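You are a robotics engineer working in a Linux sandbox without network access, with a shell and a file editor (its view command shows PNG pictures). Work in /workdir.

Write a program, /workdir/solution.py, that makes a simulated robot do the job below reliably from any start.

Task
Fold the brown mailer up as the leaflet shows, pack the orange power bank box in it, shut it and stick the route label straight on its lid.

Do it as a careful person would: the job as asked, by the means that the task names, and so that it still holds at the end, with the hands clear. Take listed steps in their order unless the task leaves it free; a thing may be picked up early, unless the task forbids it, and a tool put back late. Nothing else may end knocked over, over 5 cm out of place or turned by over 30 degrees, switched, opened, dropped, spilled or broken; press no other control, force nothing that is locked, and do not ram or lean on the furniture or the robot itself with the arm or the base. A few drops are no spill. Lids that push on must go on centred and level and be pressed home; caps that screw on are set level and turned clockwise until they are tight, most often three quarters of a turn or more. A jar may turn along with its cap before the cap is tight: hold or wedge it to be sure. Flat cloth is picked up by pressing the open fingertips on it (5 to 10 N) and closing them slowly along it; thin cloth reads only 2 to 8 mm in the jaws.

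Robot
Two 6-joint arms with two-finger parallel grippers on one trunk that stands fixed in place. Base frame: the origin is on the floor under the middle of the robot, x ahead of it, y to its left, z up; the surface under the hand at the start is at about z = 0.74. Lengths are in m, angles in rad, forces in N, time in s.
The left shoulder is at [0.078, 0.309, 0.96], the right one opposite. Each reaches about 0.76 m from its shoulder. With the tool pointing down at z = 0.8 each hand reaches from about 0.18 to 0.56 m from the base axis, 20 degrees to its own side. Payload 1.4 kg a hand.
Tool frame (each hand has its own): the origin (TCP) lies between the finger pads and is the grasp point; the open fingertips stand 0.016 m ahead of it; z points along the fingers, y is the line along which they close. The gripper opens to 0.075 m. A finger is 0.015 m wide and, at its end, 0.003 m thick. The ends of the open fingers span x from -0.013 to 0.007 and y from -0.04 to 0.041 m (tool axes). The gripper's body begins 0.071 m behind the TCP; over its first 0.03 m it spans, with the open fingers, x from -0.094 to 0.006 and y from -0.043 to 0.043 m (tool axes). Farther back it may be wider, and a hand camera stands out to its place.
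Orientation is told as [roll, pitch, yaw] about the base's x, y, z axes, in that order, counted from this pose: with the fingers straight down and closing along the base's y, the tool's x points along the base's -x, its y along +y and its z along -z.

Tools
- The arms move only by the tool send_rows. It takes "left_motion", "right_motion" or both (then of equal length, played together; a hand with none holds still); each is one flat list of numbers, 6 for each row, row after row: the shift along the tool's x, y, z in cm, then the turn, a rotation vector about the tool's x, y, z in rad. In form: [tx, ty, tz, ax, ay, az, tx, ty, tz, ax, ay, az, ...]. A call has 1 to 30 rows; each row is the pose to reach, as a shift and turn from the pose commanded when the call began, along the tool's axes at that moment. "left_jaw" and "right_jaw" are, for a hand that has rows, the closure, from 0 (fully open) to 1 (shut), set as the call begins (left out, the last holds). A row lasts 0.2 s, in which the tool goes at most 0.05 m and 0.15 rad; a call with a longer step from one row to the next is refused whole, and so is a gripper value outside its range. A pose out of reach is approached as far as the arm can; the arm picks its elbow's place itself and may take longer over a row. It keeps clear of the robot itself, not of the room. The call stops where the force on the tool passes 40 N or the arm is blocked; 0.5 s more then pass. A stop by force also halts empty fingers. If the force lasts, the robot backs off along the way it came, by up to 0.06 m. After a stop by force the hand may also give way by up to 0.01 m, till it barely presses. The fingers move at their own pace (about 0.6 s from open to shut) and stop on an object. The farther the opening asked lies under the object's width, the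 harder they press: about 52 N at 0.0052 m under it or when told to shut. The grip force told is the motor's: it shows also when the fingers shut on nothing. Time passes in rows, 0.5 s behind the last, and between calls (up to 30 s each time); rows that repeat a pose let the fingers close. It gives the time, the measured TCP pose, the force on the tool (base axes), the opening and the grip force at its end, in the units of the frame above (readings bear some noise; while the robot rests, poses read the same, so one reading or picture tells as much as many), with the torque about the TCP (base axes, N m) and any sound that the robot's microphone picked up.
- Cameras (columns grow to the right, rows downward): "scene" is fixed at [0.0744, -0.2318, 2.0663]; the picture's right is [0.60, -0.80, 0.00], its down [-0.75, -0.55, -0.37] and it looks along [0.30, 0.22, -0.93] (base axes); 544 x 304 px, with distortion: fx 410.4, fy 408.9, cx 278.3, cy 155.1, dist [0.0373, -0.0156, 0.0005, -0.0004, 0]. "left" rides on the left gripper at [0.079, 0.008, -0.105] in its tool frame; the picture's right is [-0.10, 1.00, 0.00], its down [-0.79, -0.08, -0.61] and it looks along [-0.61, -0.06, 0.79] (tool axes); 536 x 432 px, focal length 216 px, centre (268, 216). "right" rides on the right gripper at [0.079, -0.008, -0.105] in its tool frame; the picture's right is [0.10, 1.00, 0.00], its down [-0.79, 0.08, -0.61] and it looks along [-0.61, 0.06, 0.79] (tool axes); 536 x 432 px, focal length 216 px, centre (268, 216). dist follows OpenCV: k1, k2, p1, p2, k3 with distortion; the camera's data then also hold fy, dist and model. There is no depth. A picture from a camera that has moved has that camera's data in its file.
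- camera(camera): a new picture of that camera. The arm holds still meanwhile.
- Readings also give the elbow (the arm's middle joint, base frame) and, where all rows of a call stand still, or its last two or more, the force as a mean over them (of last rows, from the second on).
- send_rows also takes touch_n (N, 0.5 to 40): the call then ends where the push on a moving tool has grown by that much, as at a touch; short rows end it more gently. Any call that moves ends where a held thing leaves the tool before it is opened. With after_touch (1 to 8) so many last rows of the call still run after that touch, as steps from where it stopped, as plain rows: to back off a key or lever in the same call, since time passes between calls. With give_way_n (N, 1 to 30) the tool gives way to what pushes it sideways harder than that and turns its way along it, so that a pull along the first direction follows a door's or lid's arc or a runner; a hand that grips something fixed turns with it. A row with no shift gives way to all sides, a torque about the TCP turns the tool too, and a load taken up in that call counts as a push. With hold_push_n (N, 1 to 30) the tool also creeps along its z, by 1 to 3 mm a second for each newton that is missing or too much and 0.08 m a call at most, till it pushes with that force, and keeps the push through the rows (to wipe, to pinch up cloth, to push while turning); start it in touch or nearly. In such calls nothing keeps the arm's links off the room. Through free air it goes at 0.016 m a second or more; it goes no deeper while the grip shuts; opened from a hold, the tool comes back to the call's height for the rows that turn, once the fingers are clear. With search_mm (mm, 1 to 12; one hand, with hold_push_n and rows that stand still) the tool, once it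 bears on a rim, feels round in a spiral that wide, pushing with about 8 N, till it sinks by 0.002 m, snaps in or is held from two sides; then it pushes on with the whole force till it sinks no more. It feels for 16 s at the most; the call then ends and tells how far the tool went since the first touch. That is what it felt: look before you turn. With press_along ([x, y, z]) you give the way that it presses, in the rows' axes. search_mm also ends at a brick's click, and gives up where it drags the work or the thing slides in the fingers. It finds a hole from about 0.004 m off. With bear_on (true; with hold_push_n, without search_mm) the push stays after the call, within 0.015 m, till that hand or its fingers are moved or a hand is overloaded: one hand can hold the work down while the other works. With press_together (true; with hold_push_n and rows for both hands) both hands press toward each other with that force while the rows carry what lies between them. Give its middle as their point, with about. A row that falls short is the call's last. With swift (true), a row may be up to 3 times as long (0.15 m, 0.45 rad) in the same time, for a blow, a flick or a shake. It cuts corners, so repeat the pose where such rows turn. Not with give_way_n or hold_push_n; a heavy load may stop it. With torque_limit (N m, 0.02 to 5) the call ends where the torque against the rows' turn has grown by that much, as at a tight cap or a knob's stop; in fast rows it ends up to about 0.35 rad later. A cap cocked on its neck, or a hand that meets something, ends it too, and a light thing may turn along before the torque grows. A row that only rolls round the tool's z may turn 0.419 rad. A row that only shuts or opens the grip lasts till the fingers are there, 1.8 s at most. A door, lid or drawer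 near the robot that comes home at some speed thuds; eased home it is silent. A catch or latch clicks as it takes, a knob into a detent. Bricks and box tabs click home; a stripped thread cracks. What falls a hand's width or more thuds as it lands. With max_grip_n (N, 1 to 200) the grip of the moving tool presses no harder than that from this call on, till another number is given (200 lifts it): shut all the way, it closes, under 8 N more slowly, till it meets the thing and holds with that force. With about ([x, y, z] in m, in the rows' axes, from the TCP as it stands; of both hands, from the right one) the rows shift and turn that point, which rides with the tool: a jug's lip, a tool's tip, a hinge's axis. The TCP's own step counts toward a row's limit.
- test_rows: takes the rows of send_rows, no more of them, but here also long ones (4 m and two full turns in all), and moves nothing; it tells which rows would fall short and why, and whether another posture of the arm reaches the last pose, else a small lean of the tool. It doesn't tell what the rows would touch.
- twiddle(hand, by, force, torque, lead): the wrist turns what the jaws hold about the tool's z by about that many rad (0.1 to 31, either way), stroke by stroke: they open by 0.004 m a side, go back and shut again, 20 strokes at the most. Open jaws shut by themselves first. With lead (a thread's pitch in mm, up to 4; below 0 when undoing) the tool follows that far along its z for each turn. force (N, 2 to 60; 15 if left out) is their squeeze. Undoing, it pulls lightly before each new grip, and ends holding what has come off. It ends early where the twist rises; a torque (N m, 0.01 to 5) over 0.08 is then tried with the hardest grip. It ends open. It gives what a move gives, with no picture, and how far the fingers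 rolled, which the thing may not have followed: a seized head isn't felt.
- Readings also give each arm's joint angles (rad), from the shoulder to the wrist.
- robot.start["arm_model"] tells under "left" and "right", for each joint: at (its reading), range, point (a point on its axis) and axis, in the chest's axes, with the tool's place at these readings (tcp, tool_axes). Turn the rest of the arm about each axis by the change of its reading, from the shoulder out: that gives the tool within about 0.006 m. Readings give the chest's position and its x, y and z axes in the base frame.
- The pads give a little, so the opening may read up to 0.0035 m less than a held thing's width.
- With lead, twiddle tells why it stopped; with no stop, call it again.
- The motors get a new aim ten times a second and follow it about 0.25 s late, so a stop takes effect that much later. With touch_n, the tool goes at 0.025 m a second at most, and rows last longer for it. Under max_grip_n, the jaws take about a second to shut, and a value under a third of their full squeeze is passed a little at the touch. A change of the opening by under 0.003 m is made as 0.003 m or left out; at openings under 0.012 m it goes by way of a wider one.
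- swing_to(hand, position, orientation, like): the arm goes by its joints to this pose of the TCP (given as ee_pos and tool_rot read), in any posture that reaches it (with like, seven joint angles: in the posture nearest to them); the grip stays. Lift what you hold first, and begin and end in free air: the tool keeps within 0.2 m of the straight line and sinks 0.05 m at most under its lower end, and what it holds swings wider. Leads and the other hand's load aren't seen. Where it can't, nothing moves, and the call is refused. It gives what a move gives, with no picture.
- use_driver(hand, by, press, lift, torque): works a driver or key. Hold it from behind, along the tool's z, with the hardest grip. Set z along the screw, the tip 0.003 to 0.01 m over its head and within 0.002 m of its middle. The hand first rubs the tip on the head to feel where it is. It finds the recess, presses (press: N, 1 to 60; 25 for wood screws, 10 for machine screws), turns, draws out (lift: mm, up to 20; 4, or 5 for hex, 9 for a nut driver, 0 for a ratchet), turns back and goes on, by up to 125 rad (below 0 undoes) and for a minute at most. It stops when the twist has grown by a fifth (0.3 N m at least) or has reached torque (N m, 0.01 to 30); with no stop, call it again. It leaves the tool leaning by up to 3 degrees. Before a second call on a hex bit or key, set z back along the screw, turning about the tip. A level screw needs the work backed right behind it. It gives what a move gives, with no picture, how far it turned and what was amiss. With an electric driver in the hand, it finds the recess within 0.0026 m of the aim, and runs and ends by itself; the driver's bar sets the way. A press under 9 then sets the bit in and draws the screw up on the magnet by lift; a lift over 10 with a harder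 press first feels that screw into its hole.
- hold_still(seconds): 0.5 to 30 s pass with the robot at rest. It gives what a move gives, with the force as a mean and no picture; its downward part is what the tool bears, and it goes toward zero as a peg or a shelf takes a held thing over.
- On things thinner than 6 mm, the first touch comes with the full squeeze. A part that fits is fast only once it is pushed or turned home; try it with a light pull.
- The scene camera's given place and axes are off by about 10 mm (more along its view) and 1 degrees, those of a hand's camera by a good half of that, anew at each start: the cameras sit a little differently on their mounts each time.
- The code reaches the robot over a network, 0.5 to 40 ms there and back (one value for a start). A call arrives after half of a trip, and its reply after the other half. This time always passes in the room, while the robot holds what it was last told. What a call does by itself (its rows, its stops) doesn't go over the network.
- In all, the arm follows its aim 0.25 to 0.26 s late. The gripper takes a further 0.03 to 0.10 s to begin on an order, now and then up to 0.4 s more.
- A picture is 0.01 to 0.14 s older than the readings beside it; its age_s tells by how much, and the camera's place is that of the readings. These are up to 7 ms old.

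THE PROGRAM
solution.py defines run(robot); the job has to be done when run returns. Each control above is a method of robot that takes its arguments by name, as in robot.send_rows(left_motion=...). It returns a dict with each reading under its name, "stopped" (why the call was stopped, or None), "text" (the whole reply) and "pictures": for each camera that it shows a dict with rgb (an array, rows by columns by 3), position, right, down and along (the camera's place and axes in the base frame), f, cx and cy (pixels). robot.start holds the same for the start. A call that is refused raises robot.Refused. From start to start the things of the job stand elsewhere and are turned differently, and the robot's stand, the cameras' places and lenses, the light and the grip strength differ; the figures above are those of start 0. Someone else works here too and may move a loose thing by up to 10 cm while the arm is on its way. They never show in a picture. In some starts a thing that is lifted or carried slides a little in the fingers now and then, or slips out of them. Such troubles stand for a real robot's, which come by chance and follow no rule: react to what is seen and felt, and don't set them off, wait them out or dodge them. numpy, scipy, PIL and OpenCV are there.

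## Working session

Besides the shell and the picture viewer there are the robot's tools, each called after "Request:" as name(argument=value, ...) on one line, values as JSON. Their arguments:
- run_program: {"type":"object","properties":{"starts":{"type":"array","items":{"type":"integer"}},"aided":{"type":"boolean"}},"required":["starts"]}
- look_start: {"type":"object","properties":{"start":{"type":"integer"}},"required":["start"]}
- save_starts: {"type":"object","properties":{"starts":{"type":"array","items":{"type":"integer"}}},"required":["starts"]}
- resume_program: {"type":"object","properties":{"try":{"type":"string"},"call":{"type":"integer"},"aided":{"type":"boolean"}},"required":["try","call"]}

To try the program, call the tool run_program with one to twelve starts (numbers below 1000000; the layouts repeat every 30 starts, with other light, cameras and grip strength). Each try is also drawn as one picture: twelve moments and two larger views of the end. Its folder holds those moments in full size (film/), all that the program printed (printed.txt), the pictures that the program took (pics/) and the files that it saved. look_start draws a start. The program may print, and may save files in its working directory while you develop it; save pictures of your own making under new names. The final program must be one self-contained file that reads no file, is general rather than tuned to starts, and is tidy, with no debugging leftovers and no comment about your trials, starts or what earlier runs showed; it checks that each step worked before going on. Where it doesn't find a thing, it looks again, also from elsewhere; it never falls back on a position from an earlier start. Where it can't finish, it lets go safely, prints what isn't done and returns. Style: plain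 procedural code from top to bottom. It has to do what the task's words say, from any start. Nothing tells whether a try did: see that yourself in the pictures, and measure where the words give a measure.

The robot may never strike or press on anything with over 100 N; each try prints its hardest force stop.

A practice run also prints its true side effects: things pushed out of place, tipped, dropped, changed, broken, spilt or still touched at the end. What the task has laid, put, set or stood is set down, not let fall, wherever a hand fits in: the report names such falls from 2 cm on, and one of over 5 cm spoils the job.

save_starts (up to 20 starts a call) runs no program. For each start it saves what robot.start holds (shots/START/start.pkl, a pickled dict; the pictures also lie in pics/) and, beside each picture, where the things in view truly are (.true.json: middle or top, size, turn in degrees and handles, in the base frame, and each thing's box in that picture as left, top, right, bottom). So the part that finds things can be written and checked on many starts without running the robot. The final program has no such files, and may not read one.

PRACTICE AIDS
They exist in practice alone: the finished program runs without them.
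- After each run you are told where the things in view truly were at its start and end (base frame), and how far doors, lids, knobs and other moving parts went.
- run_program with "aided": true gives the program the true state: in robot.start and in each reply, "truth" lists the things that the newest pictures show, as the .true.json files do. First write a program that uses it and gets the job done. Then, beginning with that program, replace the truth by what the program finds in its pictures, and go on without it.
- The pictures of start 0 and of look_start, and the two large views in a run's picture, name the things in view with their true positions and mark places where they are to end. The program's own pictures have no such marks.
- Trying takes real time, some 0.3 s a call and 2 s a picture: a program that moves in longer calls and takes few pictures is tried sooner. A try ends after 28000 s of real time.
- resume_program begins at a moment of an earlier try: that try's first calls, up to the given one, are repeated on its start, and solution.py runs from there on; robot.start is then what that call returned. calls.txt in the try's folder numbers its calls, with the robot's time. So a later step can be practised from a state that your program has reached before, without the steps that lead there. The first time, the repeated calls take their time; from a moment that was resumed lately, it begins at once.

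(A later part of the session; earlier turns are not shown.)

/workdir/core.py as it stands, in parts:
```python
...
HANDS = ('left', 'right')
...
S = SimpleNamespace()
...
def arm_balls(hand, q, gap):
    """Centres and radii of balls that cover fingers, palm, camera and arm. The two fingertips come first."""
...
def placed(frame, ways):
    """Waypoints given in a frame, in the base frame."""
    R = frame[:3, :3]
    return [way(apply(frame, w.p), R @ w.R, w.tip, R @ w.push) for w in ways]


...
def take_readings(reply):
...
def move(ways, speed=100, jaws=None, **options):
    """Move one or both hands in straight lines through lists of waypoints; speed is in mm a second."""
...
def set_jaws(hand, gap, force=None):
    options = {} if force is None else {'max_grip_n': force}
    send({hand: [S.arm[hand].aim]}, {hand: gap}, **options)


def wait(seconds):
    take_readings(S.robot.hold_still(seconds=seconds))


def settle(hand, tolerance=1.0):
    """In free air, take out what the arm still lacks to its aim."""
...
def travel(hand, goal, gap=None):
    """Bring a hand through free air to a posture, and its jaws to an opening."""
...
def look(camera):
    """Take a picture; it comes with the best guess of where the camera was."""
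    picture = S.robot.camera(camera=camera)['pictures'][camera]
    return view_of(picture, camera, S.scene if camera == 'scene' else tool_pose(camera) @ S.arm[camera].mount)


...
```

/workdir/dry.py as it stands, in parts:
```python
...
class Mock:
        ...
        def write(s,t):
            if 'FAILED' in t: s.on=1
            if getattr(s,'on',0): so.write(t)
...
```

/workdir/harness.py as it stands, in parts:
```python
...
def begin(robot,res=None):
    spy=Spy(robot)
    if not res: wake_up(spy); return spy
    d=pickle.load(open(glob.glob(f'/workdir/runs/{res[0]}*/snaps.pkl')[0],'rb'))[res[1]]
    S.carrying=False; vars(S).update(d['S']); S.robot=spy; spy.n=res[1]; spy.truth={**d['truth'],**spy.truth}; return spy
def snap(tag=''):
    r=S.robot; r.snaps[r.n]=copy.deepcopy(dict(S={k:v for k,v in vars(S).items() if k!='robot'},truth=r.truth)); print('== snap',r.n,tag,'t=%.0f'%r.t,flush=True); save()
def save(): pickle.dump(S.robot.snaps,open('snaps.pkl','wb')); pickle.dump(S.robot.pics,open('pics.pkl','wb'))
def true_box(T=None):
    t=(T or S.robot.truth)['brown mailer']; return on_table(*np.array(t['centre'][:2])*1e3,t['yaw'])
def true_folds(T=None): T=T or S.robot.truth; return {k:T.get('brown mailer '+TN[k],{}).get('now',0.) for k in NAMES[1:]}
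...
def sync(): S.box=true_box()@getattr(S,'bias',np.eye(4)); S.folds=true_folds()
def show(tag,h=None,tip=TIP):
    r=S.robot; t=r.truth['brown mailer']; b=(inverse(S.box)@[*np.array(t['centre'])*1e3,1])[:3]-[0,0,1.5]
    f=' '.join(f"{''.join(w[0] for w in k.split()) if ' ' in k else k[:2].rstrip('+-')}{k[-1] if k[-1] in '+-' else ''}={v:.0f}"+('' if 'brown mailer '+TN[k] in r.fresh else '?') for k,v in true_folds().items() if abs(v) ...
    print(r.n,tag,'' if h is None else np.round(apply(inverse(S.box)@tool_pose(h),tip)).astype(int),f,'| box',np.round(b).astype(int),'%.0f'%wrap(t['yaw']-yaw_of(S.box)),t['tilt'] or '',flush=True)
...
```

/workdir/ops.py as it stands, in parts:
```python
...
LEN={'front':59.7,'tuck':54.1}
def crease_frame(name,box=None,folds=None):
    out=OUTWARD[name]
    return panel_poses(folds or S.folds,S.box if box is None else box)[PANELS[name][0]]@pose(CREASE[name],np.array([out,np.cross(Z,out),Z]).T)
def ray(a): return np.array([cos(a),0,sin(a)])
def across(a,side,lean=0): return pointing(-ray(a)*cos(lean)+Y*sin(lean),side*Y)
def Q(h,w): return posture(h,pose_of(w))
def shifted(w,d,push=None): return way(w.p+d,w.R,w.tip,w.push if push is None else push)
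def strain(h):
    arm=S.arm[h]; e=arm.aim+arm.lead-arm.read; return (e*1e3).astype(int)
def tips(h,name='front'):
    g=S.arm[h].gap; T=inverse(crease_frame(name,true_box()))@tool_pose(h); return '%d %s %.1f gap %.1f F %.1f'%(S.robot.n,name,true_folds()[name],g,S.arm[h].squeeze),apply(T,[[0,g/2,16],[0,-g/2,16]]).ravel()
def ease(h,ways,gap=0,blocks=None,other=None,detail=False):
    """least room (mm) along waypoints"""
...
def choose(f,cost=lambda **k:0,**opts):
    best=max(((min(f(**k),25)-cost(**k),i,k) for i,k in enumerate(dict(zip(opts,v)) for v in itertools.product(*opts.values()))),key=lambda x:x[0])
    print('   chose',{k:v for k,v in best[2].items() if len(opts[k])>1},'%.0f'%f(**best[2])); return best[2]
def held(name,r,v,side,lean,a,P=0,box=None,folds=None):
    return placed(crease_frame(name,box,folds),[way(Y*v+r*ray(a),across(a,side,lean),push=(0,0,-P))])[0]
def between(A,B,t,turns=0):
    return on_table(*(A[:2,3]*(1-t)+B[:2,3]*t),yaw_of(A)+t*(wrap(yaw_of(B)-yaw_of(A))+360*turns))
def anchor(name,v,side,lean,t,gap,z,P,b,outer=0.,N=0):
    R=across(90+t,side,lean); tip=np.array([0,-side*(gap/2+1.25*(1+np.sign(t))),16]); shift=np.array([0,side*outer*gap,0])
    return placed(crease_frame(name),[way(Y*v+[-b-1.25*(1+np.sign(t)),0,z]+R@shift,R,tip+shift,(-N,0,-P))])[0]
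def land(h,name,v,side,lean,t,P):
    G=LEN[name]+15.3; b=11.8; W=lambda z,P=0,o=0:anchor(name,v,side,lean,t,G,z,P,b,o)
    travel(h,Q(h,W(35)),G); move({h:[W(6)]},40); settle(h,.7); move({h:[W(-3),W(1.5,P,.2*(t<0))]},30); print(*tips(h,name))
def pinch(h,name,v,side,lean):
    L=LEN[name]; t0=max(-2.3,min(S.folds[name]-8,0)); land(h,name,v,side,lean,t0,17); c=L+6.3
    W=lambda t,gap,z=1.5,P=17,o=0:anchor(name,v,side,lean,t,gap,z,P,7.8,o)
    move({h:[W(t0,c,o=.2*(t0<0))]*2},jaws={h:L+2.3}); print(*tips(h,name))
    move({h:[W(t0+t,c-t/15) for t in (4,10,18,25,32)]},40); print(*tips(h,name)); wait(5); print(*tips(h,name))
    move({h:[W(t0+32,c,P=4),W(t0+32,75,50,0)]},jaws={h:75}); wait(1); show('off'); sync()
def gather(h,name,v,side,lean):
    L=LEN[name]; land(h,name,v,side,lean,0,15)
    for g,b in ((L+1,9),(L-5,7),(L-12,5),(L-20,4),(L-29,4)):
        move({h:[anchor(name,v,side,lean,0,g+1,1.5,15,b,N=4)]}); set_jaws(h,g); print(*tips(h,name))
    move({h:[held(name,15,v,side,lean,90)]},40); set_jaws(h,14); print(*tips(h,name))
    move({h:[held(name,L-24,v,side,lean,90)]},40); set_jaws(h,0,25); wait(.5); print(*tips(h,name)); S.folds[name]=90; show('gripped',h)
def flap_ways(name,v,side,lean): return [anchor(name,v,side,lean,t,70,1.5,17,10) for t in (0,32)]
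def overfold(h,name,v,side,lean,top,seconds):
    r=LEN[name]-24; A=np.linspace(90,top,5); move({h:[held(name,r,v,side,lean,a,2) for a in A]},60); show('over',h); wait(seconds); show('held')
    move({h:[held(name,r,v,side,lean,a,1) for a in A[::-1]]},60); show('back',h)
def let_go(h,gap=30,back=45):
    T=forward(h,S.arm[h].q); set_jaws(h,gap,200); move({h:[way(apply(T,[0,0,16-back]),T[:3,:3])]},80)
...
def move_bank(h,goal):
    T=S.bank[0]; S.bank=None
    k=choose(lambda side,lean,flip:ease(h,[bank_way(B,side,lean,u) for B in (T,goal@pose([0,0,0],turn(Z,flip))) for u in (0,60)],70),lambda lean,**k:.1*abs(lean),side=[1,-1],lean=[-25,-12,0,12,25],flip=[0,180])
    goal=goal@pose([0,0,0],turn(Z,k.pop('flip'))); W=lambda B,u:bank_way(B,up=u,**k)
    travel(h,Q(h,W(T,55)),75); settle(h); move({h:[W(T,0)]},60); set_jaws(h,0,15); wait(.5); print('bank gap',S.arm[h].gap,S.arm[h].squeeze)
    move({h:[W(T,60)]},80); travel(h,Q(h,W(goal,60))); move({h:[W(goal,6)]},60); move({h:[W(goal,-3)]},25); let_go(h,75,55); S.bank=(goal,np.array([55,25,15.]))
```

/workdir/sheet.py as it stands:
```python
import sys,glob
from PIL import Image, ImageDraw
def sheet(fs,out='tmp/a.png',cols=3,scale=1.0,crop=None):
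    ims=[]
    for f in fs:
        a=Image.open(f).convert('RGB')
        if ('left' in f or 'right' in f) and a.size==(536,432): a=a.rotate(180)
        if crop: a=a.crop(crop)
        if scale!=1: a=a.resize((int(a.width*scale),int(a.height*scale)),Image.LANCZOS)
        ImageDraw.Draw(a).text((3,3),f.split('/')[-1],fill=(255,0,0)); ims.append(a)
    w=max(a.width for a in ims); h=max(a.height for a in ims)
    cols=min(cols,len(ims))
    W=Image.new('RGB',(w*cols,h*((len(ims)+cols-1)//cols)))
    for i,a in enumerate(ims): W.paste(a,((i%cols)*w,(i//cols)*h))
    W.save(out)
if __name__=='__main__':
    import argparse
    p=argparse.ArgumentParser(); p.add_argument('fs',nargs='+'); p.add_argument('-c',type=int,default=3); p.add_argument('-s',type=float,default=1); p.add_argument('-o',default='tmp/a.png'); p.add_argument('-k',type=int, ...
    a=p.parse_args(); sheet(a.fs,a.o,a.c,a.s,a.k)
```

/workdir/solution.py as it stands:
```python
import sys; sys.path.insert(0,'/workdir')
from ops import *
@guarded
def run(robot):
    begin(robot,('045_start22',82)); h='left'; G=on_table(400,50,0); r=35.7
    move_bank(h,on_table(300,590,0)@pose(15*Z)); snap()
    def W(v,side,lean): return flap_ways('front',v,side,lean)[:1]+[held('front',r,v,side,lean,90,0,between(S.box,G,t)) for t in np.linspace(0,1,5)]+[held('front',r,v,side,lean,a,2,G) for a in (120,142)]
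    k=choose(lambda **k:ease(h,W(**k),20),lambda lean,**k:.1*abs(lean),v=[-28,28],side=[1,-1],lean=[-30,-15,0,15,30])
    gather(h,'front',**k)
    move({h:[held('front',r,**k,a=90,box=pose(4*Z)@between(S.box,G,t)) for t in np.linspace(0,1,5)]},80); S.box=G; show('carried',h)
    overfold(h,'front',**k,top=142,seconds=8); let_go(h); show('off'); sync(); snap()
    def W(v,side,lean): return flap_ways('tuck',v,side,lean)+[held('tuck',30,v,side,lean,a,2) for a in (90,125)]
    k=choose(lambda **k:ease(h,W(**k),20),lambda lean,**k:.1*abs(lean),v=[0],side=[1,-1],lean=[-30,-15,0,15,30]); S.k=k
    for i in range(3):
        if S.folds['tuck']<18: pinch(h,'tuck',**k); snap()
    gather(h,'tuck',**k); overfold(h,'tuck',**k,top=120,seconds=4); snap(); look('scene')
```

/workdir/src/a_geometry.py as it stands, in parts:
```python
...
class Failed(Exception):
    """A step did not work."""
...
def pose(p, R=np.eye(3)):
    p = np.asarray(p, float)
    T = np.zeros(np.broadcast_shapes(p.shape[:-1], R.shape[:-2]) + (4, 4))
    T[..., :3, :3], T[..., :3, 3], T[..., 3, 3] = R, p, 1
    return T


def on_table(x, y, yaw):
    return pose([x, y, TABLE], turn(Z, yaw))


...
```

```bash
cd /workdir; sed -i "s/^def sync(): S.box=\(.*\); S.folds=true_folds()/def sync():\n    if not getattr(S,'dry',0): S.box=\1; S.folds=true_folds()/" harness.py; V=1 python dry.py 22 045_start22 82 | grep -E "chose|!!|FAIL|dry"
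```

```text
   chose {'side': -1, 'lean': 0, 'flip': 0} 45
   chose {'v': -28, 'side': -1, 'lean': 0} 30
   chose {'side': 1, 'lean': 0} 40
dry end t=129
```

Request:
resume_program(try="045_start22", call=82, aided=true)

```text
start 22: the program ran to its end; ended at 321 s after 100 calls; force stops 0; side effects: none; picture: runs/049_start22/film.png
truly, at the start (base frame, m): brown mailer middle [0.358, -0.009, 0.741], turned -56.0 degrees; orange power bank box middle [0.404, 0.321, 0.755], turned 10.0 degrees; brown mailer inside top [0.361, -0.006, 0.743], turned -56.0 degrees; route label middle [0.483, -0.341, 0.815], turned -88.0 degrees; brown mailer left wall top middle [0.274, 0.117, 0.741], turned to -0.0 degrees (shut 90.0, open 0.0); brown mailer left outer wall middle [0.293, 0.09, 0.741], turned to -0.0 degrees (shut 90.0, open 0.0); brown mailer left back ear middle [0.365, 0.125, 0.741], turned to 0.0 degrees (shut 90.0, open 0.0); brown mailer left inner wall middle [0.257, 0.144, 0.741], turned to -0.0 degrees (shut 90.0, open 0.0); brown mailer left front ear middle [0.232, 0.037, 0.741], turned to -0.0 degrees (shut 90.0, open 0.0); brown mailer left lid wing middle [0.437, 0.162, 0.741], turned to 0.0 degrees (shut 90.0, open 0.0); brown mailer back wall middle [0.426, 0.036, 0.741], turned to -0.0 degrees (shut 90.0, open 0.0); brown mailer front wall middle [0.291, -0.053, 0.741], turned to 0.0 degrees (shut 90.0, open 0.0); brown mailer lid middle [0.492, 0.08, 0.741], turned to -0.0 degrees (shut 90.0, open 0.0); brown mailer tuck flap middle [0.555, 0.122, 0.741], turned to -0.0 degrees (shut 90.0, open 0.0); brown mailer right back ear middle [0.484, -0.054, 0.741], turned to 0.0 degrees (shut 90.0, open 0.0); brown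 mailer right outer wall middle [0.423, -0.107, 0.741], turned to -0.0 degrees (shut 90.0, open 0.0)
truly, at the end (base frame, m): brown mailer middle [0.408, 0.054, 0.748], turned -1.0 degrees; brown mailer inside top [0.408, 0.058, 0.749], turned -1.0 degrees; route label middle [0.483, -0.341, 0.815], turned -88.0 degrees; brown mailer tuck flap middle [0.41, 0.29, 0.742], turned to 1.2 degrees (shut 90.0, open 0.0); brown mailer lid middle [0.409, 0.214, 0.742], turned to 0.1 degrees (shut 90.0, open 0.0); brown mailer left lid wing middle [0.311, 0.215, 0.742], turned to 1.3 degrees (shut 90.0, open 0.0); brown mailer right lid wing middle [0.508, 0.214, 0.742], turned to 0.4 degrees (shut 90.0, open 0.0); brown mailer back wall middle [0.408, 0.135, 0.742], turned to 6.7 degrees (shut 90.0, open 0.0); brown mailer left back ear middle [0.301, 0.134, 0.742], turned to 0.6 degrees (shut 90.0, open 0.0); brown mailer right back ear middle [0.516, 0.132, 0.742], turned to 0.3 degrees (shut 90.0, open 0.0); brown mailer left outer wall middle [0.29, 0.055, 0.748], turned to 0.2 degrees (shut 90.0, open 0.0); brown mailer right outer wall middle [0.526, 0.053, 0.748], turned to 0.0 degrees (shut 90.0, open 0.0); brown mailer left wall top middle [0.257, 0.056, 0.748], turned to -0.0 degrees (shut 90.0, open 0.0); brown mailer right wall top middle [0.558, 0.053, 0.748], turned to -0.0 degrees (shut 90.0, open 0.0); brown mailer front wall middle [0.407, -0.004, 0.782], turned to 68.9 degrees (shut 90.0, open 0.0); brown mailer left inner wall middle [0.225, 0.056, 0.748], turned to -0.0 degrees (shut 90.0, open 0.0)
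truly, parts that move: brown mailer left wall top turns from 90 (shut) to 0 (open) degrees: -0 at the start, -0 to -0 on the way, -0 at the end; brown mailer left outer wall turns from 90 (shut) to 0 (open) degrees: -0 at the start, -0 to 1.9 on the way, 0.2 at the end; brown mailer left back ear turns from 90 (shut) to 0 (open) degrees: 0 at the start, 0 to 0.6 on the way, 0.6 at the end; brown mailer left inner wall turns from 90 (shut) to 0 (open) degrees: -0 at the start, -0 to -0 on the way, -0 at the end; brown mailer left front ear turns from 90 (shut) to 0 (open) degrees: -0 at the start, -1.2 to -0 on the way, -1.2 at the end; brown mailer left lid wing turns from 90 (shut) to 0 (open) degrees: 0 at the start, 0 to 1.3 on the way, 1.3 at the end; brown mailer back wall turns from 90 (shut) to 0 (open) degrees: -0 at the start, -0 to 21.5 on the way, 6.7 at the end; brown mailer front wall turns from 90 (shut) to 0 (open) degrees: 0 at the start, 0 to 118.7 on the way, 68.9 at the end
23.4 gap 57.1 F 9.0 [ -4.2 -34.    1.7  52.9 -33.9   0.8]
107 front 29.9 gap 49.0 F 4.7 [ -0.2 -34.    2.2  48.8 -34.1   1.3]
109 front 44.9 gap 40.0 F 0.1 [ -1.3 -34.2   1.6  38.7 -33.7   0.1]
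111 front 55.8 gap 30.1 F 1.4 [ -1.1 -34.3   1.6  29.  -33.9   0.3]
114 front 69.1 gap 13.0 F 2.7 [ -2.  -34.6  16.2  11.  -34.6  16.1]
117 front 73.7 gap 2.3 F 25.9 [ -3.5 -33.8  36.6  -1.2 -33.8  36.6]
117 gripped [-31 -49  38] fr=74 ba=8 li=6 | box [ 4  0 22] -1 15
118 carried [-30 -48  43] fr=73 ba=8 li=6 | box [ 6  0 28] -1 16
119 over [-28 -23  44] fr=115 ba=22 ou+=2 ou-=2 | box [ 5 25 20] 2 22
120 held  fr=119 ba=20 ou+=2 ou-=2 | box [ 5 24 18] 2 20
121 back [-28 -54  33] fr=78 ba=10 | box [ 8 -3 20] 0 13
123 off  fr=69 ba=7 | box [6 1 6] -1 7
== snap 123  t=228
   chose {'side': 1, 'lean': 0} 42
130 tuck 1.2 gap 69.5 F 0.1 [ 59.5   6.9 -19.  -10.    7.3 -17.4]
131 tuck 1.2 gap 56.3 F 0.2 [ 47.    7.7 -19.8  -9.2   8.1 -17.5]
132 tuck 1.2 gap 56.0 F 0.0 [ 39.5   7.6  10.4  -9.7   7.4 -16.3]
133 tuck 1.2 gap 56.0 F 0.1 [ 39.6   8.1  10.8  -9.5   7.6 -16.3]
135 off  fr=69 ba=7 | box [0 1 6] 0 7
== snap 135  t=251
141 tuck 1.2 gap 68.9 F 0.4 [ 60.7   7.7 -18.8  -8.2   8.4 -17.3]
142 tuck 1.2 gap 55.8 F 0.1 [ 47.5   8.6 -19.5  -8.2   8.8 -17.3]
143 tuck 1.2 gap 55.4 F 0.1 [ 40.6   8.8  10.1  -8.1   9.1 -16.5]
144 tuck 1.2 gap 55.4 F 0.0 [ 40.5   9.5  10.6  -7.9   9.1 -16.4]
146 off  fr=69 ba=7 | box [0 0 6] 0 7
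== snap 146  t=271
152 tuck 1.2 gap 68.9 F 0.1 [ 60.    5.8 -18.4  -8.9   6.2 -16.8]
153 tuck 1.2 gap 56.0 F 0.1 [ 47.    6.  -19.3  -8.9   6.7 -17.1]
154 tuck 1.2 gap 55.4 F 0.0 [ 39.9   6.8  10.8  -8.6   6.9 -15.9]
155 tuck 1.2 gap 55.4 F 0.0 [ 39.9   7.5  11.2  -8.5   7.  -15.9]
157 off  fr=69 ba=7 | box [0 1 6] 0 7
== snap 157  t=291
163 tuck 1.2 gap 68.9 F 0.1 [ 60.1   7.  -15.3  -8.8   6.6 -16.9]
165 tuck 1.2 gap 55.1 F 0.0 [ 45.1   8.9 -16.5 -10.    8.6 -16.7]
167 tuck 1.2 gap 48.4 F 0.1 [ 38.1   9.2 -16.8 -10.3   8.9 -16.6]
169 tuck 1.2 gap 41.9 F 0.1 [ 31.9   8.8 -17.8 -10.    8.6 -17.2]
171 tuck 1.2 gap 33.7 F 0.0 [ 23.8   8.8 -17.6  -9.9   8.6 -16.9]
173 tuck 1.2 gap 25.0 F 0.1 [ 15.7   9.7 -17.8  -9.3   9.5 -17.2]
175 tuck 1.2 gap 14.6 F 0.0 [ 6.5  2.5 14.2 -8.1  2.4 14.2]
178 tuck 1.2 gap 0.0 F 5.9 [-1.3  4.4 29.5 -1.3  4.4 29.5]
178 gripped [ -2 205  50] fr=69 ba=7 | box [2 1 6] 0 7
179 over [  0 187  36] fr=69 ba=7 | box [2 1 6] 0 7
180 held  fr=69 ba=7 | box [2 1 6] 0 7
181 back [ -2 207  45] fr=69 ba=7 | box [2 1 6] 0 7
== snap 181  t=321
```

```bash
cd /workdir
python - <<'EOF'
s=open('ops.py').read()
a=s.index("    for g,b in ((L+1,9)"); b=s.index("def flap_ways")
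s=s[:a]+'''    for g,b in ((L+1,9),(L-5,7),(L-12,5),(L-22,4),(18,4)):
        move({h:[anchor(name,v,side,lean,0,g+1,1.5,15,b,N=4)]}); set_jaws(h,g); print(*tips(h,name)[:1],end='; ')
    move({h:[held(name,3,v,side,lean,90)]},40); set_jaws(h,0,25); wait(.5); print(*tips(h,name)); S.folds[name]=90; show('gripped',h)
def drop(h,name,v,side,lean):
    F=crease_frame(name); w=held(name,5,v,side,lean,90); move({h:[w]},40); set_jaws(h,75,200); move({h:[shifted(w,F[:3,0]*14),shifted(w,F[:3,0]*14+Z*65)]},80); S.folds[name]=50
def seize_ways(name,v,side,lean,e,depth=24):
    F=crease_frame(name); r=LEN[name]-depth; R=across(e,side,lean); p=Y*v+r*ray(S.folds[name])
    return placed(F,[way(p+(depth+15)*ray(e),R),way(p,R)])
def seize(h,name,v,side,lean,e,depth=24):
    a,b=seize_ways(name,v,side,lean,e,depth); travel(h,Q(h,a),45); settle(h); move({h:[b]},60); set_jaws(h,0,25); wait(.5); show('seized gap %.1f'%S.arm[h].gap,h)
'''+s[b:]
s=s.replace("move({h:[held(name,r,v,side,lean,a,1) for a in A[::-1]]},60)","S.folds[name]=.735*top-17; move({h:[held(name,r,v,side,lean,a,1) for a in np.linspace(top,S.folds[name],5)]},60)")
s=s.replace("; print(*tips(h,name))\ndef pinch","\ndef pinch").replace("40); print(*tips(h,name)); wait(5)","40); wait(5)")
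open('ops.py','w').write(s)
EOF
cat > solution.py <<'EOF'
import sys; sys.path.insert(0,'/workdir')
from ops import *
@guarded
def run(robot):
    begin(robot,('049_start22',96)); h='left'; G=on_table(400,50,0); r=35.7
    k=dict(v=-28,side=-1,lean=0)
    gather(h,'front',**k)
    move({h:[held('front',3,**k,a=90,box=pose(4*Z)@between(S.box,G,t)) for t in np.linspace(0,1,5)]},80); S.box=G; show('carried',h)
    drop(h,'front',**k); show('dropped'); sync(); snap()
    seize(h,'front',**k,e=75)
    overfold(h,'front',**k,top=142,seconds=8); let_go(h); show('off'); sync(); snap()
    k=dict(v=0,side=1,lean=0)
    for i in range(2):
        if S.folds['tuck']<18: pinch(h,'tuck',**k); snap()
    gather(h,'tuck',**k); wait(3); drop(h,'tuck',**k); show('dropped'); sync(); snap(); look('scene')
EOF
grep snap runs/049*/printed.txt | head -1; V=1 python dry.py 22 049_start22 96 | grep -E "chose|!!|FAIL|dry"
```

```text
== snap 95  t=180Traceback (most recent call last):
  File "/workdir/dry.py", line 39, in <module>
    os.makedirs('tmp/dry',exist_ok=True); m=Mock(int(sys.argv[1]),sys.argv[2:]); os.chdir('tmp/dry'); S.dry=True
                                            ~~~~^^^^^^^^^^^^^^^^^^^^^^^^^^^^^^^
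  File "/workdir/dry.py", line 11, in __init__
    d=pickle.load(open(glob.glob(f'/workdir/runs/{res[0]}*/snaps.pkl')[0],'rb'))[int(res[1])]; s.r['truth']=list(d['truth'].values())
      ~~~~~~~~~~~~~~~~~~~~~~~~~~~~~~~~~~~~~~~~~~~~~~~~~~~~~~~~~~~~~~~~~~~~~~~~~~^^^^^^^^^^^^^
KeyError: 96
```

```bash
cd /workdir; sed -i "s/'049_start22',96/'049_start22',95/" solution.py; sed -n '94,97p' runs/049*/calls.txt | cut -c1-150; V=1 python dry.py 22 049_start22 95 | grep -E "chose|!!|FAIL|dry"
```

```text
94 179.2 s send_rows
95 180.5 s send_rows
96 185.4 s send_rows
97 186.7 s send_rows
FAILED [('run', 10), ('seize', 55), ('travel', 482)] the left hand cannot reach its goal
dry end t=24
```

Request:
resume_program(try="049_start22", call=95, aided=true)

```text
start 22: the program ran to its end; ended at 242 s after 35 calls; force stops 0; side effects: none; picture: runs/050_start22/film.png
truly, at the start (base frame, m): brown mailer middle [0.358, -0.009, 0.741], turned -56.0 degrees; orange power bank box middle [0.404, 0.321, 0.755], turned 10.0 degrees; brown mailer inside top [0.361, -0.006, 0.743], turned -56.0 degrees; route label middle [0.483, -0.341, 0.815], turned -88.0 degrees; brown mailer left wall top middle [0.274, 0.117, 0.741], turned to -0.0 degrees (shut 90.0, open 0.0); brown mailer left outer wall middle [0.293, 0.09, 0.741], turned to -0.0 degrees (shut 90.0, open 0.0); brown mailer left back ear middle [0.365, 0.125, 0.741], turned to 0.0 degrees (shut 90.0, open 0.0); brown mailer left inner wall middle [0.257, 0.144, 0.741], turned to -0.0 degrees (shut 90.0, open 0.0); brown mailer left front ear middle [0.232, 0.037, 0.741], turned to -0.0 degrees (shut 90.0, open 0.0); brown mailer left lid wing middle [0.437, 0.162, 0.741], turned to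 0.0 degrees (shut 90.0, open 0.0); brown mailer back wall middle [0.426, 0.036, 0.741], turned to -0.0 degrees (shut 90.0, open 0.0); brown mailer front wall middle [0.291, -0.053, 0.741], turned to 0.0 degrees (shut 90.0, open 0.0); brown mailer lid middle [0.492, 0.08, 0.741], turned to -0.0 degrees (shut 90.0, open 0.0); brown mailer tuck flap middle [0.555, 0.122, 0.741], turned to -0.0 degrees (shut 90.0, open 0.0); brown mailer right back ear middle [0.484, -0.054, 0.741], turned to 0.0 degrees (shut 90.0, open 0.0); brown mailer right outer wall middle [0.423, -0.107, 0.741], turned to -0.0 degrees (shut 90.0, open 0.0)
truly, at the end (base frame, m): brown mailer middle [0.406, 0.023, 0.742], turned -57.0 degrees; orange power bank box middle [0.418, 0.323, 0.755], turned 11.0 degrees; brown mailer inside top [0.41, 0.025, 0.743], turned -57.0 degrees; route label middle [0.483, -0.341, 0.815], turned -88.0 degrees; brown mailer front wall middle [0.34, -0.02, 0.751], turned to 18.3 degrees (shut 90.0, open 0.0); brown mailer left front ear middle [0.283, 0.071, 0.751], turned to 1.2 degrees (shut 90.0, open 0.0); brown mailer left outer wall middle [0.342, 0.122, 0.742], turned to 0.0 degrees (shut 90.0, open 0.0); brown mailer right front ear middle [0.399, -0.11, 0.75], turned to 0.4 degrees (shut 90.0, open 0.0); brown mailer right outer wall middle [0.47, -0.077, 0.742], turned to 0.0 degrees (shut 90.0, open 0.0); brown mailer back wall middle [0.475, 0.067, 0.742], turned to -0.0 degrees (shut 90.0, open 0.0); brown mailer left back ear middle [0.415, 0.156, 0.742], turned to 0.0 degrees (shut 90.0, open 0.0); brown mailer right wall top middle [0.488, -0.104, 0.742], turned to 0.0 degrees (shut 90.0, open 0.0); brown mailer right back ear middle [0.532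, -0.025, 0.742], turned to 0.0 degrees (shut 90.0, open 0.0); brown mailer right inner wall middle [0.506, -0.131, 0.742], turned to 0.0 degrees (shut 90.0, open 0.0); brown mailer lid middle [0.541, 0.11, 0.741], turned to 0.0 degrees (shut 90.0, open 0.0); brown mailer left lid wing middle [0.488, 0.192, 0.742], turned to 0.0 degrees (shut 90.0, open 0.0)
truly, parts that move: brown mailer left wall top turns from 90 (shut) to 0 (open) degrees: -0 at the start, -0.1 to -0 on the way, -0 at the end; brown mailer left outer wall turns from 90 (shut) to 0 (open) degrees: -0 at the start, -0 to 2.8 on the way, 0 at the end; brown mailer left back ear turns from 90 (shut) to 0 (open) degrees: 0 at the start, 0 to 0 on the way, 0 at the end; brown mailer left inner wall turns from 90 (shut) to 0 (open) degrees: -0 at the start, -0 to -0 on the way, -0 at the end; brown mailer left front ear turns from 90 (shut) to 0 (open) degrees: -0 at the start, -0 to 1.3 on the way, 1.2 at the end; brown mailer left lid wing turns from 90 (shut) to 0 (open) degrees: 0 at the start, 0 to 0 on the way, 0 at the end; brown mailer back wall turns from 90 (shut) to 0 (open) degrees: -0 at the start, -1.1 to -0 on the way, -0 at the end; brown mailer front wall turns from 90 (shut) to 0 (open) degrees: 0 at the start, 0 to 20.7 on the way, 18.3 at the end
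103 front 13.6 gap 59.6 F 0.0; 105 front 13.6 gap 54.4 F 0.1; 107 front 12.8 gap 48.8 F 7.4; 109 front 11.5 gap 37.3 F 0.0; 111 front 11.5 gap 17.5 F 0.1; 114 front 11.6 gap 0.0 F 0.1 [ 24.4 -31.1   1.8  24.4 -31.1   1.8]
114 gripped [-29 -69   3] fr=12 ou+=2 ou-=2 | box [2 7 8] 0 9
115 carried [-43 -57   2] fr=17 | box [-29 -55   0] -56 
118 dropped  fr=17 | box [-28 -45   0] -56 
== snap 118  t=212
125 seized gap 24.7 [ -37 -101    6] fr=13 | box [-1 -5  0] 1 
126 over [-27 -28   8] fr=18 | box [ 4 38  0] -1 
127 held  fr=18 | box [ 4 38  0] -1 
128 back [-37 -62  23] fr=18 | box [ 4 38  0] -1 
130 off  fr=18 | box [ 4 38  0] -1 
== snap 130  t=242
FAILED [('run', 14), ('pinch', 39), ('land', 37)] the left hand cannot reach its goal
```

```bash
cd /workdir; head -9 runs/049*/printed.txt; echo; head -c 600 runs/050*/printed.txt; ls runs/050*/film; python sheet.py runs/050*/film/* -c 4 -s 0.55
```

```text
   chose {'side': -1, 'lean': 0, 'flip': 0} 45
bank gap 49.099999999999994 13.3
== snap 95  t=180
   chose {'v': -28, 'side': -1, 'lean': 0} 30
101 front 20.7 gap 75.1 F 0.0 [-11.1 -33.6   2.1  64.  -33.4   2.2]
103 front 21.5 gap 62.3 F 9.0 [ -9.1 -34.2   1.8  53.2 -33.9   0.6]
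105 front 23.4 gap 57.1 F 9.0 [ -4.2 -34.    1.7  52.9 -33.9   0.8]
107 front 29.9 gap 49.0 F 4.7 [ -0.2 -34.    2.2  48.8 -34.1   1.3]
109 front 44.9 gap 40.0 F 0.1 [ -1.3 -34.2   1.6  38.7 -33.7   0.1]

103 front 13.6 gap 59.6 F 0.0; 105 front 13.6 gap 54.4 F 0.1; 107 front 12.8 gap 48.8 F 7.4; 109 front 11.5 gap 37.3 F 0.0; 111 front 11.5 gap 17.5 F 0.1; 114 front 11.6 gap 0.0 F 0.1 [ 24.4 -31.1   1.8  24.4 -31.1   1.8]
114 gripped [-29 -69   3] fr=12 ou+=2 ou-=2 | box [2 7 8] 0 9
115 carried [-43 -57   2] fr=17 | box [-29 -55   0] -56 
118 dropped  fr=17 | box [-28 -45   0] -56 
== snap 118  t=212
125 seized gap 24.7 [ -37 -101    6] fr=13 | box [-1 -5  0] 1 
126 over [-27 -28   8] fr=18 | box [ 4 38  0] -1 
127 held  fr=18 | box [ 4 38  0] -1 
128 back [-37 -62  23] fr=18 | box [ 4 38  0] 00_159s.png
01_168s.png
02_168s.png
03_177s.png
04_187s.png
05_197s.png
06_197s.png
07_208s.png
08_223s.png
09_237s.png
10_237s.png
11_242s.png
```

View /workdir/runs/049_start22/film.png

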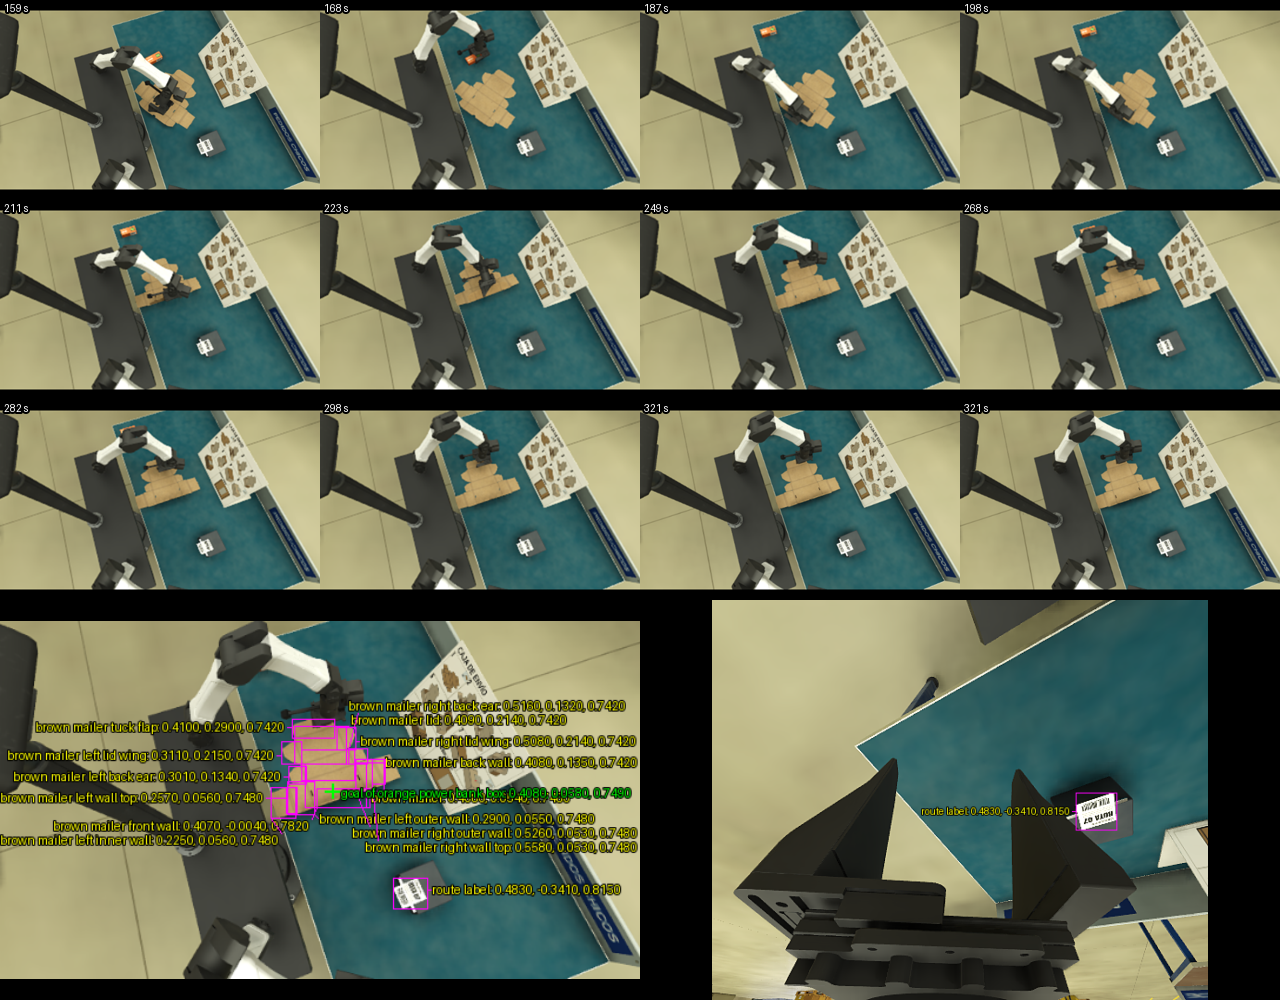

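View /workdir/tmp/a.png

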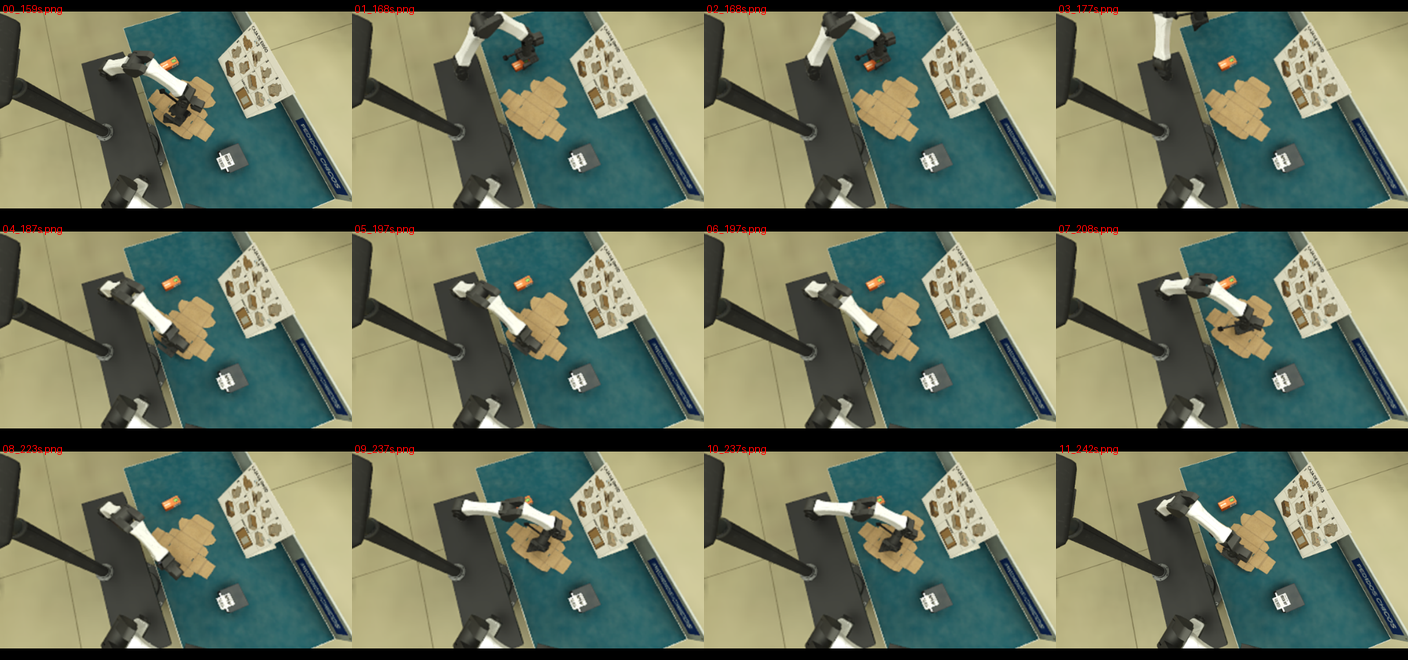

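```bash
cd /workdir; paste <(sed -n '80,99p' runs/049*/calls.txt) <(sed -n '80,99p' runs/050*/calls.txt); ls runs/050_start22
```

```text
80 157.6 s send_rows	80 157.6 s send_rows
81 158.7 s send_rows	81 158.7 s send_rows
82 161.2 s hold_still	82 161.2 s hold_still
83 164.2 s send_rows	83 164.2 s send_rows
84 164.9 s send_rows	84 164.9 s send_rows
85 165.7 s send_rows	85 165.7 s send_rows
86 166.6 s send_rows	86 166.6 s send_rows
87 168.1 s send_rows	87 168.1 s send_rows
88 170.9 s send_rows	88 170.9 s send_rows
89 171.9 s hold_still	89 171.9 s hold_still
90 173.2 s send_rows	90 174.5 s send_rows
91 175.8 s send_rows	91 177.1 s send_rows
92 177.3 s send_rows	92 178.6 s send_rows
93 178.2 s send_rows	93 179.5 s send_rows
94 179.2 s send_rows	94 180.7 s send_rows
95 180.5 s send_rows	95 182.0 s send_rows
96 185.4 s send_rows	96 186.7 s send_rows
97 186.7 s send_rows	97 188.1 s send_rows
98 187.4 s send_rows	98 188.8 s send_rows
99 188.2 s send_rows	99 189.5 s send_rows
calls.txt
film
film.png
pics.pkl
printed.txt
snaps.pkl
solution.py
```

```bash
cd /workdir
python - <<'EOF'
s=open('harness.py').read()
s=s.replace("spy.n=res[1]; spy.truth={**d['truth'],**spy.truth}; return spy","""spy.n=res[1]; spy.truth={**d['truth'],**spy.truth}
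    old={h:S.arm[h].read for h in HANDS}; take_readings(robot.start); a,b=true_folds(d['truth']),true_folds()
    e=[max(np.abs(old[h]-S.arm[h].read).max() for h in HANDS)*1e3,np.abs(true_box()-true_box(d['truth']))[:3,3].max(),max(abs(a[k]-b[k]) for k in a)]
    if max(np.array(e)/[10,3,4])>1: print('REPLAY DIFFERS',np.array(e))
    if e[0]>25: raise Failed('diverged')
    return spy""")
open('harness.py','w').write(s)
s=open('solution.py').read().replace("'049_start22',95","'045_start22',82").replace("    k=dict(v=-28","    move_bank(h,on_table(300,590,0)@pose(15*Z))\n    k=dict(v=-28").replace("seize(h,'front',**k,e=75)","k['lean']=-15; seize(h,'front',**k,e=75)")
open('solution.py','w').write(s)
EOF
V=1 python dry.py 22 045_start22 82 | grep -E "chose|!!|FAIL|dry"; sed -i "s/k\['lean'\]=-15/k['lean']=15/" solution.py;  V=1 python dry.py 22 045_start22 82 | grep -E "chose|!!|FAIL|dry"
```

```text
FAILED [('run', 5), ('begin', 33)] diverged
dry end t=0
FAILED [('run', 5), ('begin', 33)] diverged
dry end t=0
```

```bash
cd /workdir; sed -i "s/    if e\[0\]>25:/    if e[0]>25 and not getattr(S,'dry',0):/" harness.py
python - <<'EOF'
s=open('solution.py').read().replace("k['lean']=15; seize(h,'front',**k,e=75)","""k=choose(lambda e,**k:ease(h,seize_ways('front',e=e,**k)+[held('front',r,a=a,P=2,**k) for a in (90,142)],20),lambda lean,e,**k:.1*abs(lean)+.3*e,v=[-28,28],side=[1,-1],lean=[-30,-15,0,15,30],e=[60,68,75])
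    seize(h,'front',**k); k.pop('e')""")
open('solution.py','w').write(s)
EOF
V=1 python dry.py 22 045_start22 82 | grep -E "chose|!!|FAIL|dry"
```

```text
   chose {'side': -1, 'lean': 0, 'flip': 0} 45
   chose {'v': -28, 'side': -1, 'lean': 30, 'e': 68} 30
dry end t=118
```

Request:
resume_program(try="045_start22", call=82, aided=true)

```text
start 22: the program ran to its end; ended at 318 s after 94 calls; force stops 0; side effects: none; picture: runs/051_start22/film.png
truly, at the start (base frame, m): brown mailer middle [0.358, -0.009, 0.741], turned -56.0 degrees; orange power bank box middle [0.404, 0.321, 0.755], turned 10.0 degrees; brown mailer inside top [0.361, -0.006, 0.743], turned -56.0 degrees; route label middle [0.483, -0.341, 0.815], turned -88.0 degrees; brown mailer left wall top middle [0.274, 0.117, 0.741], turned to -0.0 degrees (shut 90.0, open 0.0); brown mailer left outer wall middle [0.293, 0.09, 0.741], turned to -0.0 degrees (shut 90.0, open 0.0); brown mailer left back ear middle [0.365, 0.125, 0.741], turned to 0.0 degrees (shut 90.0, open 0.0); brown mailer left inner wall middle [0.257, 0.144, 0.741], turned to -0.0 degrees (shut 90.0, open 0.0); brown mailer left front ear middle [0.232, 0.037, 0.741], turned to -0.0 degrees (shut 90.0, open 0.0); brown mailer left lid wing middle [0.437, 0.162, 0.741], turned to 0.0 degrees (shut 90.0, open 0.0); brown mailer back wall middle [0.426, 0.036, 0.741], turned to -0.0 degrees (shut 90.0, open 0.0); brown mailer front wall middle [0.291, -0.053, 0.741], turned to 0.0 degrees (shut 90.0, open 0.0); brown mailer lid middle [0.492, 0.08, 0.741], turned to -0.0 degrees (shut 90.0, open 0.0); brown mailer tuck flap middle [0.555, 0.122, 0.741], turned to -0.0 degrees (shut 90.0,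 open 0.0); brown mailer right back ear middle [0.484, -0.054, 0.741], turned to 0.0 degrees (shut 90.0, open 0.0); brown mailer right outer wall middle [0.423, -0.107, 0.741], turned to -0.0 degrees (shut 90.0, open 0.0)
truly, at the end (base frame, m): brown mailer middle [0.409, 0.049, 0.742], turned 0.0 degrees; orange power bank box middle [0.301, 0.593, 0.755], turned 0.0 degrees; brown mailer inside top [0.409, 0.053, 0.743], turned 0.0 degrees; route label middle [0.483, -0.341, 0.815], turned -88.0 degrees; brown mailer tuck flap middle [0.41, 0.282, 0.752], turned to 23.7 degrees (shut 90.0, open 0.0); brown mailer lid middle [0.41, 0.209, 0.742], turned to 0.2 degrees (shut 90.0, open 0.0); brown mailer left lid wing middle [0.311, 0.21, 0.742], turned to 1.3 degrees (shut 90.0, open 0.0); brown mailer right lid wing middle [0.508, 0.209, 0.742], turned to 0.1 degrees (shut 90.0, open 0.0); brown mailer back wall middle [0.409, 0.13, 0.742], turned to -0.0 degrees (shut 90.0, open 0.0); brown mailer left back ear middle [0.302, 0.129, 0.742], turned to 1.2 degrees (shut 90.0, open 0.0); brown mailer right back ear middle [0.517, 0.128, 0.742], turned to 0.1 degrees (shut 90.0, open 0.0); brown mailer right outer wall middle [0.527, 0.048, 0.742], turned to -0.0 degrees (shut 90.0, open 0.0); brown mailer left outer wall middle [0.291, 0.049, 0.742], turned to -0.0 degrees (shut 90.0, open 0.0); brown mailer right wall top middle [0.56, 0.048, 0.742], turned to 0.0 degrees (shut 90.0, open 0.0); brown mailer left wall top middle [0.258, 0.049, 0.742], turned to 0.1 degrees (shut 90.0, open 0.0); brown mailer front wall middle [0.409, -0.007, 0.77], turned to 82.5 degrees (shut 90.0, open 0.0)
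truly, parts that move: brown mailer left wall top turns from 90 (shut) to 0 (open) degrees: -0 at the start, -0 to 0.1 on the way, 0.1 at the end; brown mailer left outer wall turns from 90 (shut) to 0 (open) degrees: -0 at the start, -0 to 1.5 on the way, -0 at the end; brown mailer left back ear turns from 90 (shut) to 0 (open) degrees: 0 at the start, 0 to 1.5 on the way, 1.2 at the end; brown mailer left inner wall turns from 90 (shut) to 0 (open) degrees: -0 at the start, -0 to -0 on the way, 0 at the end; brown mailer left front ear turns from 90 (shut) to 0 (open) degrees: -0 at the start, -8.5 to -0 on the way, -1.3 at the end; brown mailer left lid wing turns from 90 (shut) to 0 (open) degrees: 0 at the start, 0 to 1.5 on the way, 1.3 at the end; brown mailer back wall turns from 90 (shut) to 0 (open) degrees: -0 at the start, -0 to 3 on the way, -0 at the end; brown mailer front wall turns from 90 (shut) to 0 (open) degrees: 0 at the start, 0 to 140.6 on the way, 82.5 at the end
   chose {'side': -1, 'lean': 0, 'flip': 0} 45
bank gap 49.099999999999994 13.3
103 front 21.7 gap 61.6 F 5.6; 105 front 24.2 gap 55.3 F 3.6; 107 front 31.3 gap 48.1 F 4.3; 109 front 48.6 gap 36.7 F 2.6; 111 front 69.6 gap 16.9 F 0.9; 114 front 86.4 gap 2.3 F 25.8 [ -1.2 -37.6   3.6   1.1 -37.6   3.6]
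114 gripped [-34 -55   5] fr=86 | box [ 4 -4  2] 0 1
115 carried [-30 -48  11] fr=85 ba=3 | box [10  2  6] -1 4
118 dropped  fr=48 | box [ 5 18  0] 0 
== snap 118  t=211
   chose {'v': -28, 'side': -1, 'lean': 30, 'e': 68} 31
125 seized gap 2.9 [-31 -63  29] fr=63 | box [1 3 0] -1 
126 over [-30 -20  23] fr=139 fe+=-4 fe-=-4 | box [2 8 0] 1 
127 held  fr=141 fe+=-8 fe-=-8 | box [2 8 0] 1 
128 back [-30 -55  34] fr=87 | box [ 4 -2  0] 0 
130 off  fr=83 | box [2 3 0] 0 
== snap 130  t=238
137 tuck 0.9 gap 59.2 F 13.0 [52.4 -2.7 -2.5 -6.7 -2.1 -0. ]
139 tuck 3.9 gap 56.0 F 0.1 [42.5 -1.5 29.2 -6.1 -1.4  1.5]
141 off  fr=83 tu=4 | box [0 0 0] 0 
== snap 141  t=262
148 tuck 4.3 gap 59.0 F 11.2 [52.  -0.4 -1.5 -6.9 -0.2  0.8]
150 tuck 37.6 gap 57.1 F 0.5 [42.4  0.5 30.4 -7.2  1.   2. ]
152 off  fr=83 tu=17 | box [0 1 0] 0 
== snap 152  t=282
160 tuck 17.8 gap 56.9 F 7.8; 162 tuck 18.2 gap 50.8 F 9.3; 164 tuck 19.3 gap 44.8 F 15.2; 166 tuck 22.2 gap 37.6 F 29.6; 168 tuck 33.2 gap 25.6 F 36.8; 171 tuck 44.9 gap 17.5 F 22.4 [37.1  6.9 21.1 19.6  6.9 21.1]
171 gripped [ -5 221  23] fr=82 tu=45 | box [  2 -18   0] 0 
175 dropped  fr=82 tu=24 | box [  2 -23   0] 0 
== snap 175  t=318
```

```bash
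cd /workdir
cat >> ops.py <<'EOF'
def balls_of(h,w,gap): return arm_balls(h,Q(h,w),gap)
def straddle_way(v,side,lean,z=1.5,P=15): return anchor('front',v,side,lean,2,75,z,P,29)
def straddle(h,**k):
    travel(h,Q(h,straddle_way(**k,z=85,P=0)),75); settle(h); move({h:[straddle_way(**k,z=6,P=0)]},70); move({h:[straddle_way(**k,z=-3,P=0),straddle_way(**k)]},30); show('hold',h)
def plough_ways(v,side,lean,top=132):
    F=crease_frame('back',folds={**S.folds,'back':0}); V=Y*v
    w=[way(V+[x,0,z],across(35,side,lean)) for x,z in ((225,40),(205,5),(166,4),(150,10),(110,18),(70,20))]
    w+=[way(V+46*ray(a)+4.5*ray(a-90),across(max(35,a-70),side,lean),push=ray(a+90)*(a/22+max(0,a-105)/12)) for a in np.linspace(35,top,7)]
    return placed(F,w)
EOF
cat > solution.py <<'EOF'
import sys; sys.path.insert(0,'/workdir')
from ops import *
@guarded
def run(robot):
    begin(robot,('051_start22',152)); h='left'; o='right'
    k=dict(v=0,side=1,lean=0)
    pinch(h,'tuck',**k)
    gather(h,'tuck',**k); wait(3); drop(h,'tuck',**k); show('dropped'); sync(); snap()
    kp=choose(lambda **k:ease(h,plough_ways(**k),0),lambda lean,**k:.1*abs(lean),v=[0],side=[1,-1],lean=[-20,-10,0,10,20]); P=plough_ways(**kp)
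    travel(h,Q(h,P[0]),0)
    kh=choose(lambda **k:ease(o,[straddle_way(**k)],75,other=balls_of(h,P[-1],0)),lambda lean,**k:.1*abs(lean),v=[0],side=[1,-1],lean=[-30,-15,0,15,30])
    straddle(o,**kh); settle(h)
    for a,b in ((1,3),(3,5),(5,7),(7,10),(10,13)): move({h:P[a:b]},60); show('p%d'%b,h)
    print(strain(h)); wait(9); show('held'); look('scene')
    move({h:[P[11],P[10],shifted(P[9],0,np.zeros(3))]},60); show('back',h)
    move({h:[shifted(P[9],-P[9].R[:,2]*50,np.zeros(3))]}); move({o:[straddle_way(**kh,P=0),straddle_way(**kh,z=85,P=0)]}); wait(2); show('off'); sync(); snap(); look('scene')
EOF
V=1 python dry.py 22 051_start22 152 | grep -E "chose|!!|FAIL|dry"
```

```text
   chose {'side': 1, 'lean': -10} 21
   chose {'side': -1, 'lean': 0} 8
dry end t=76
```

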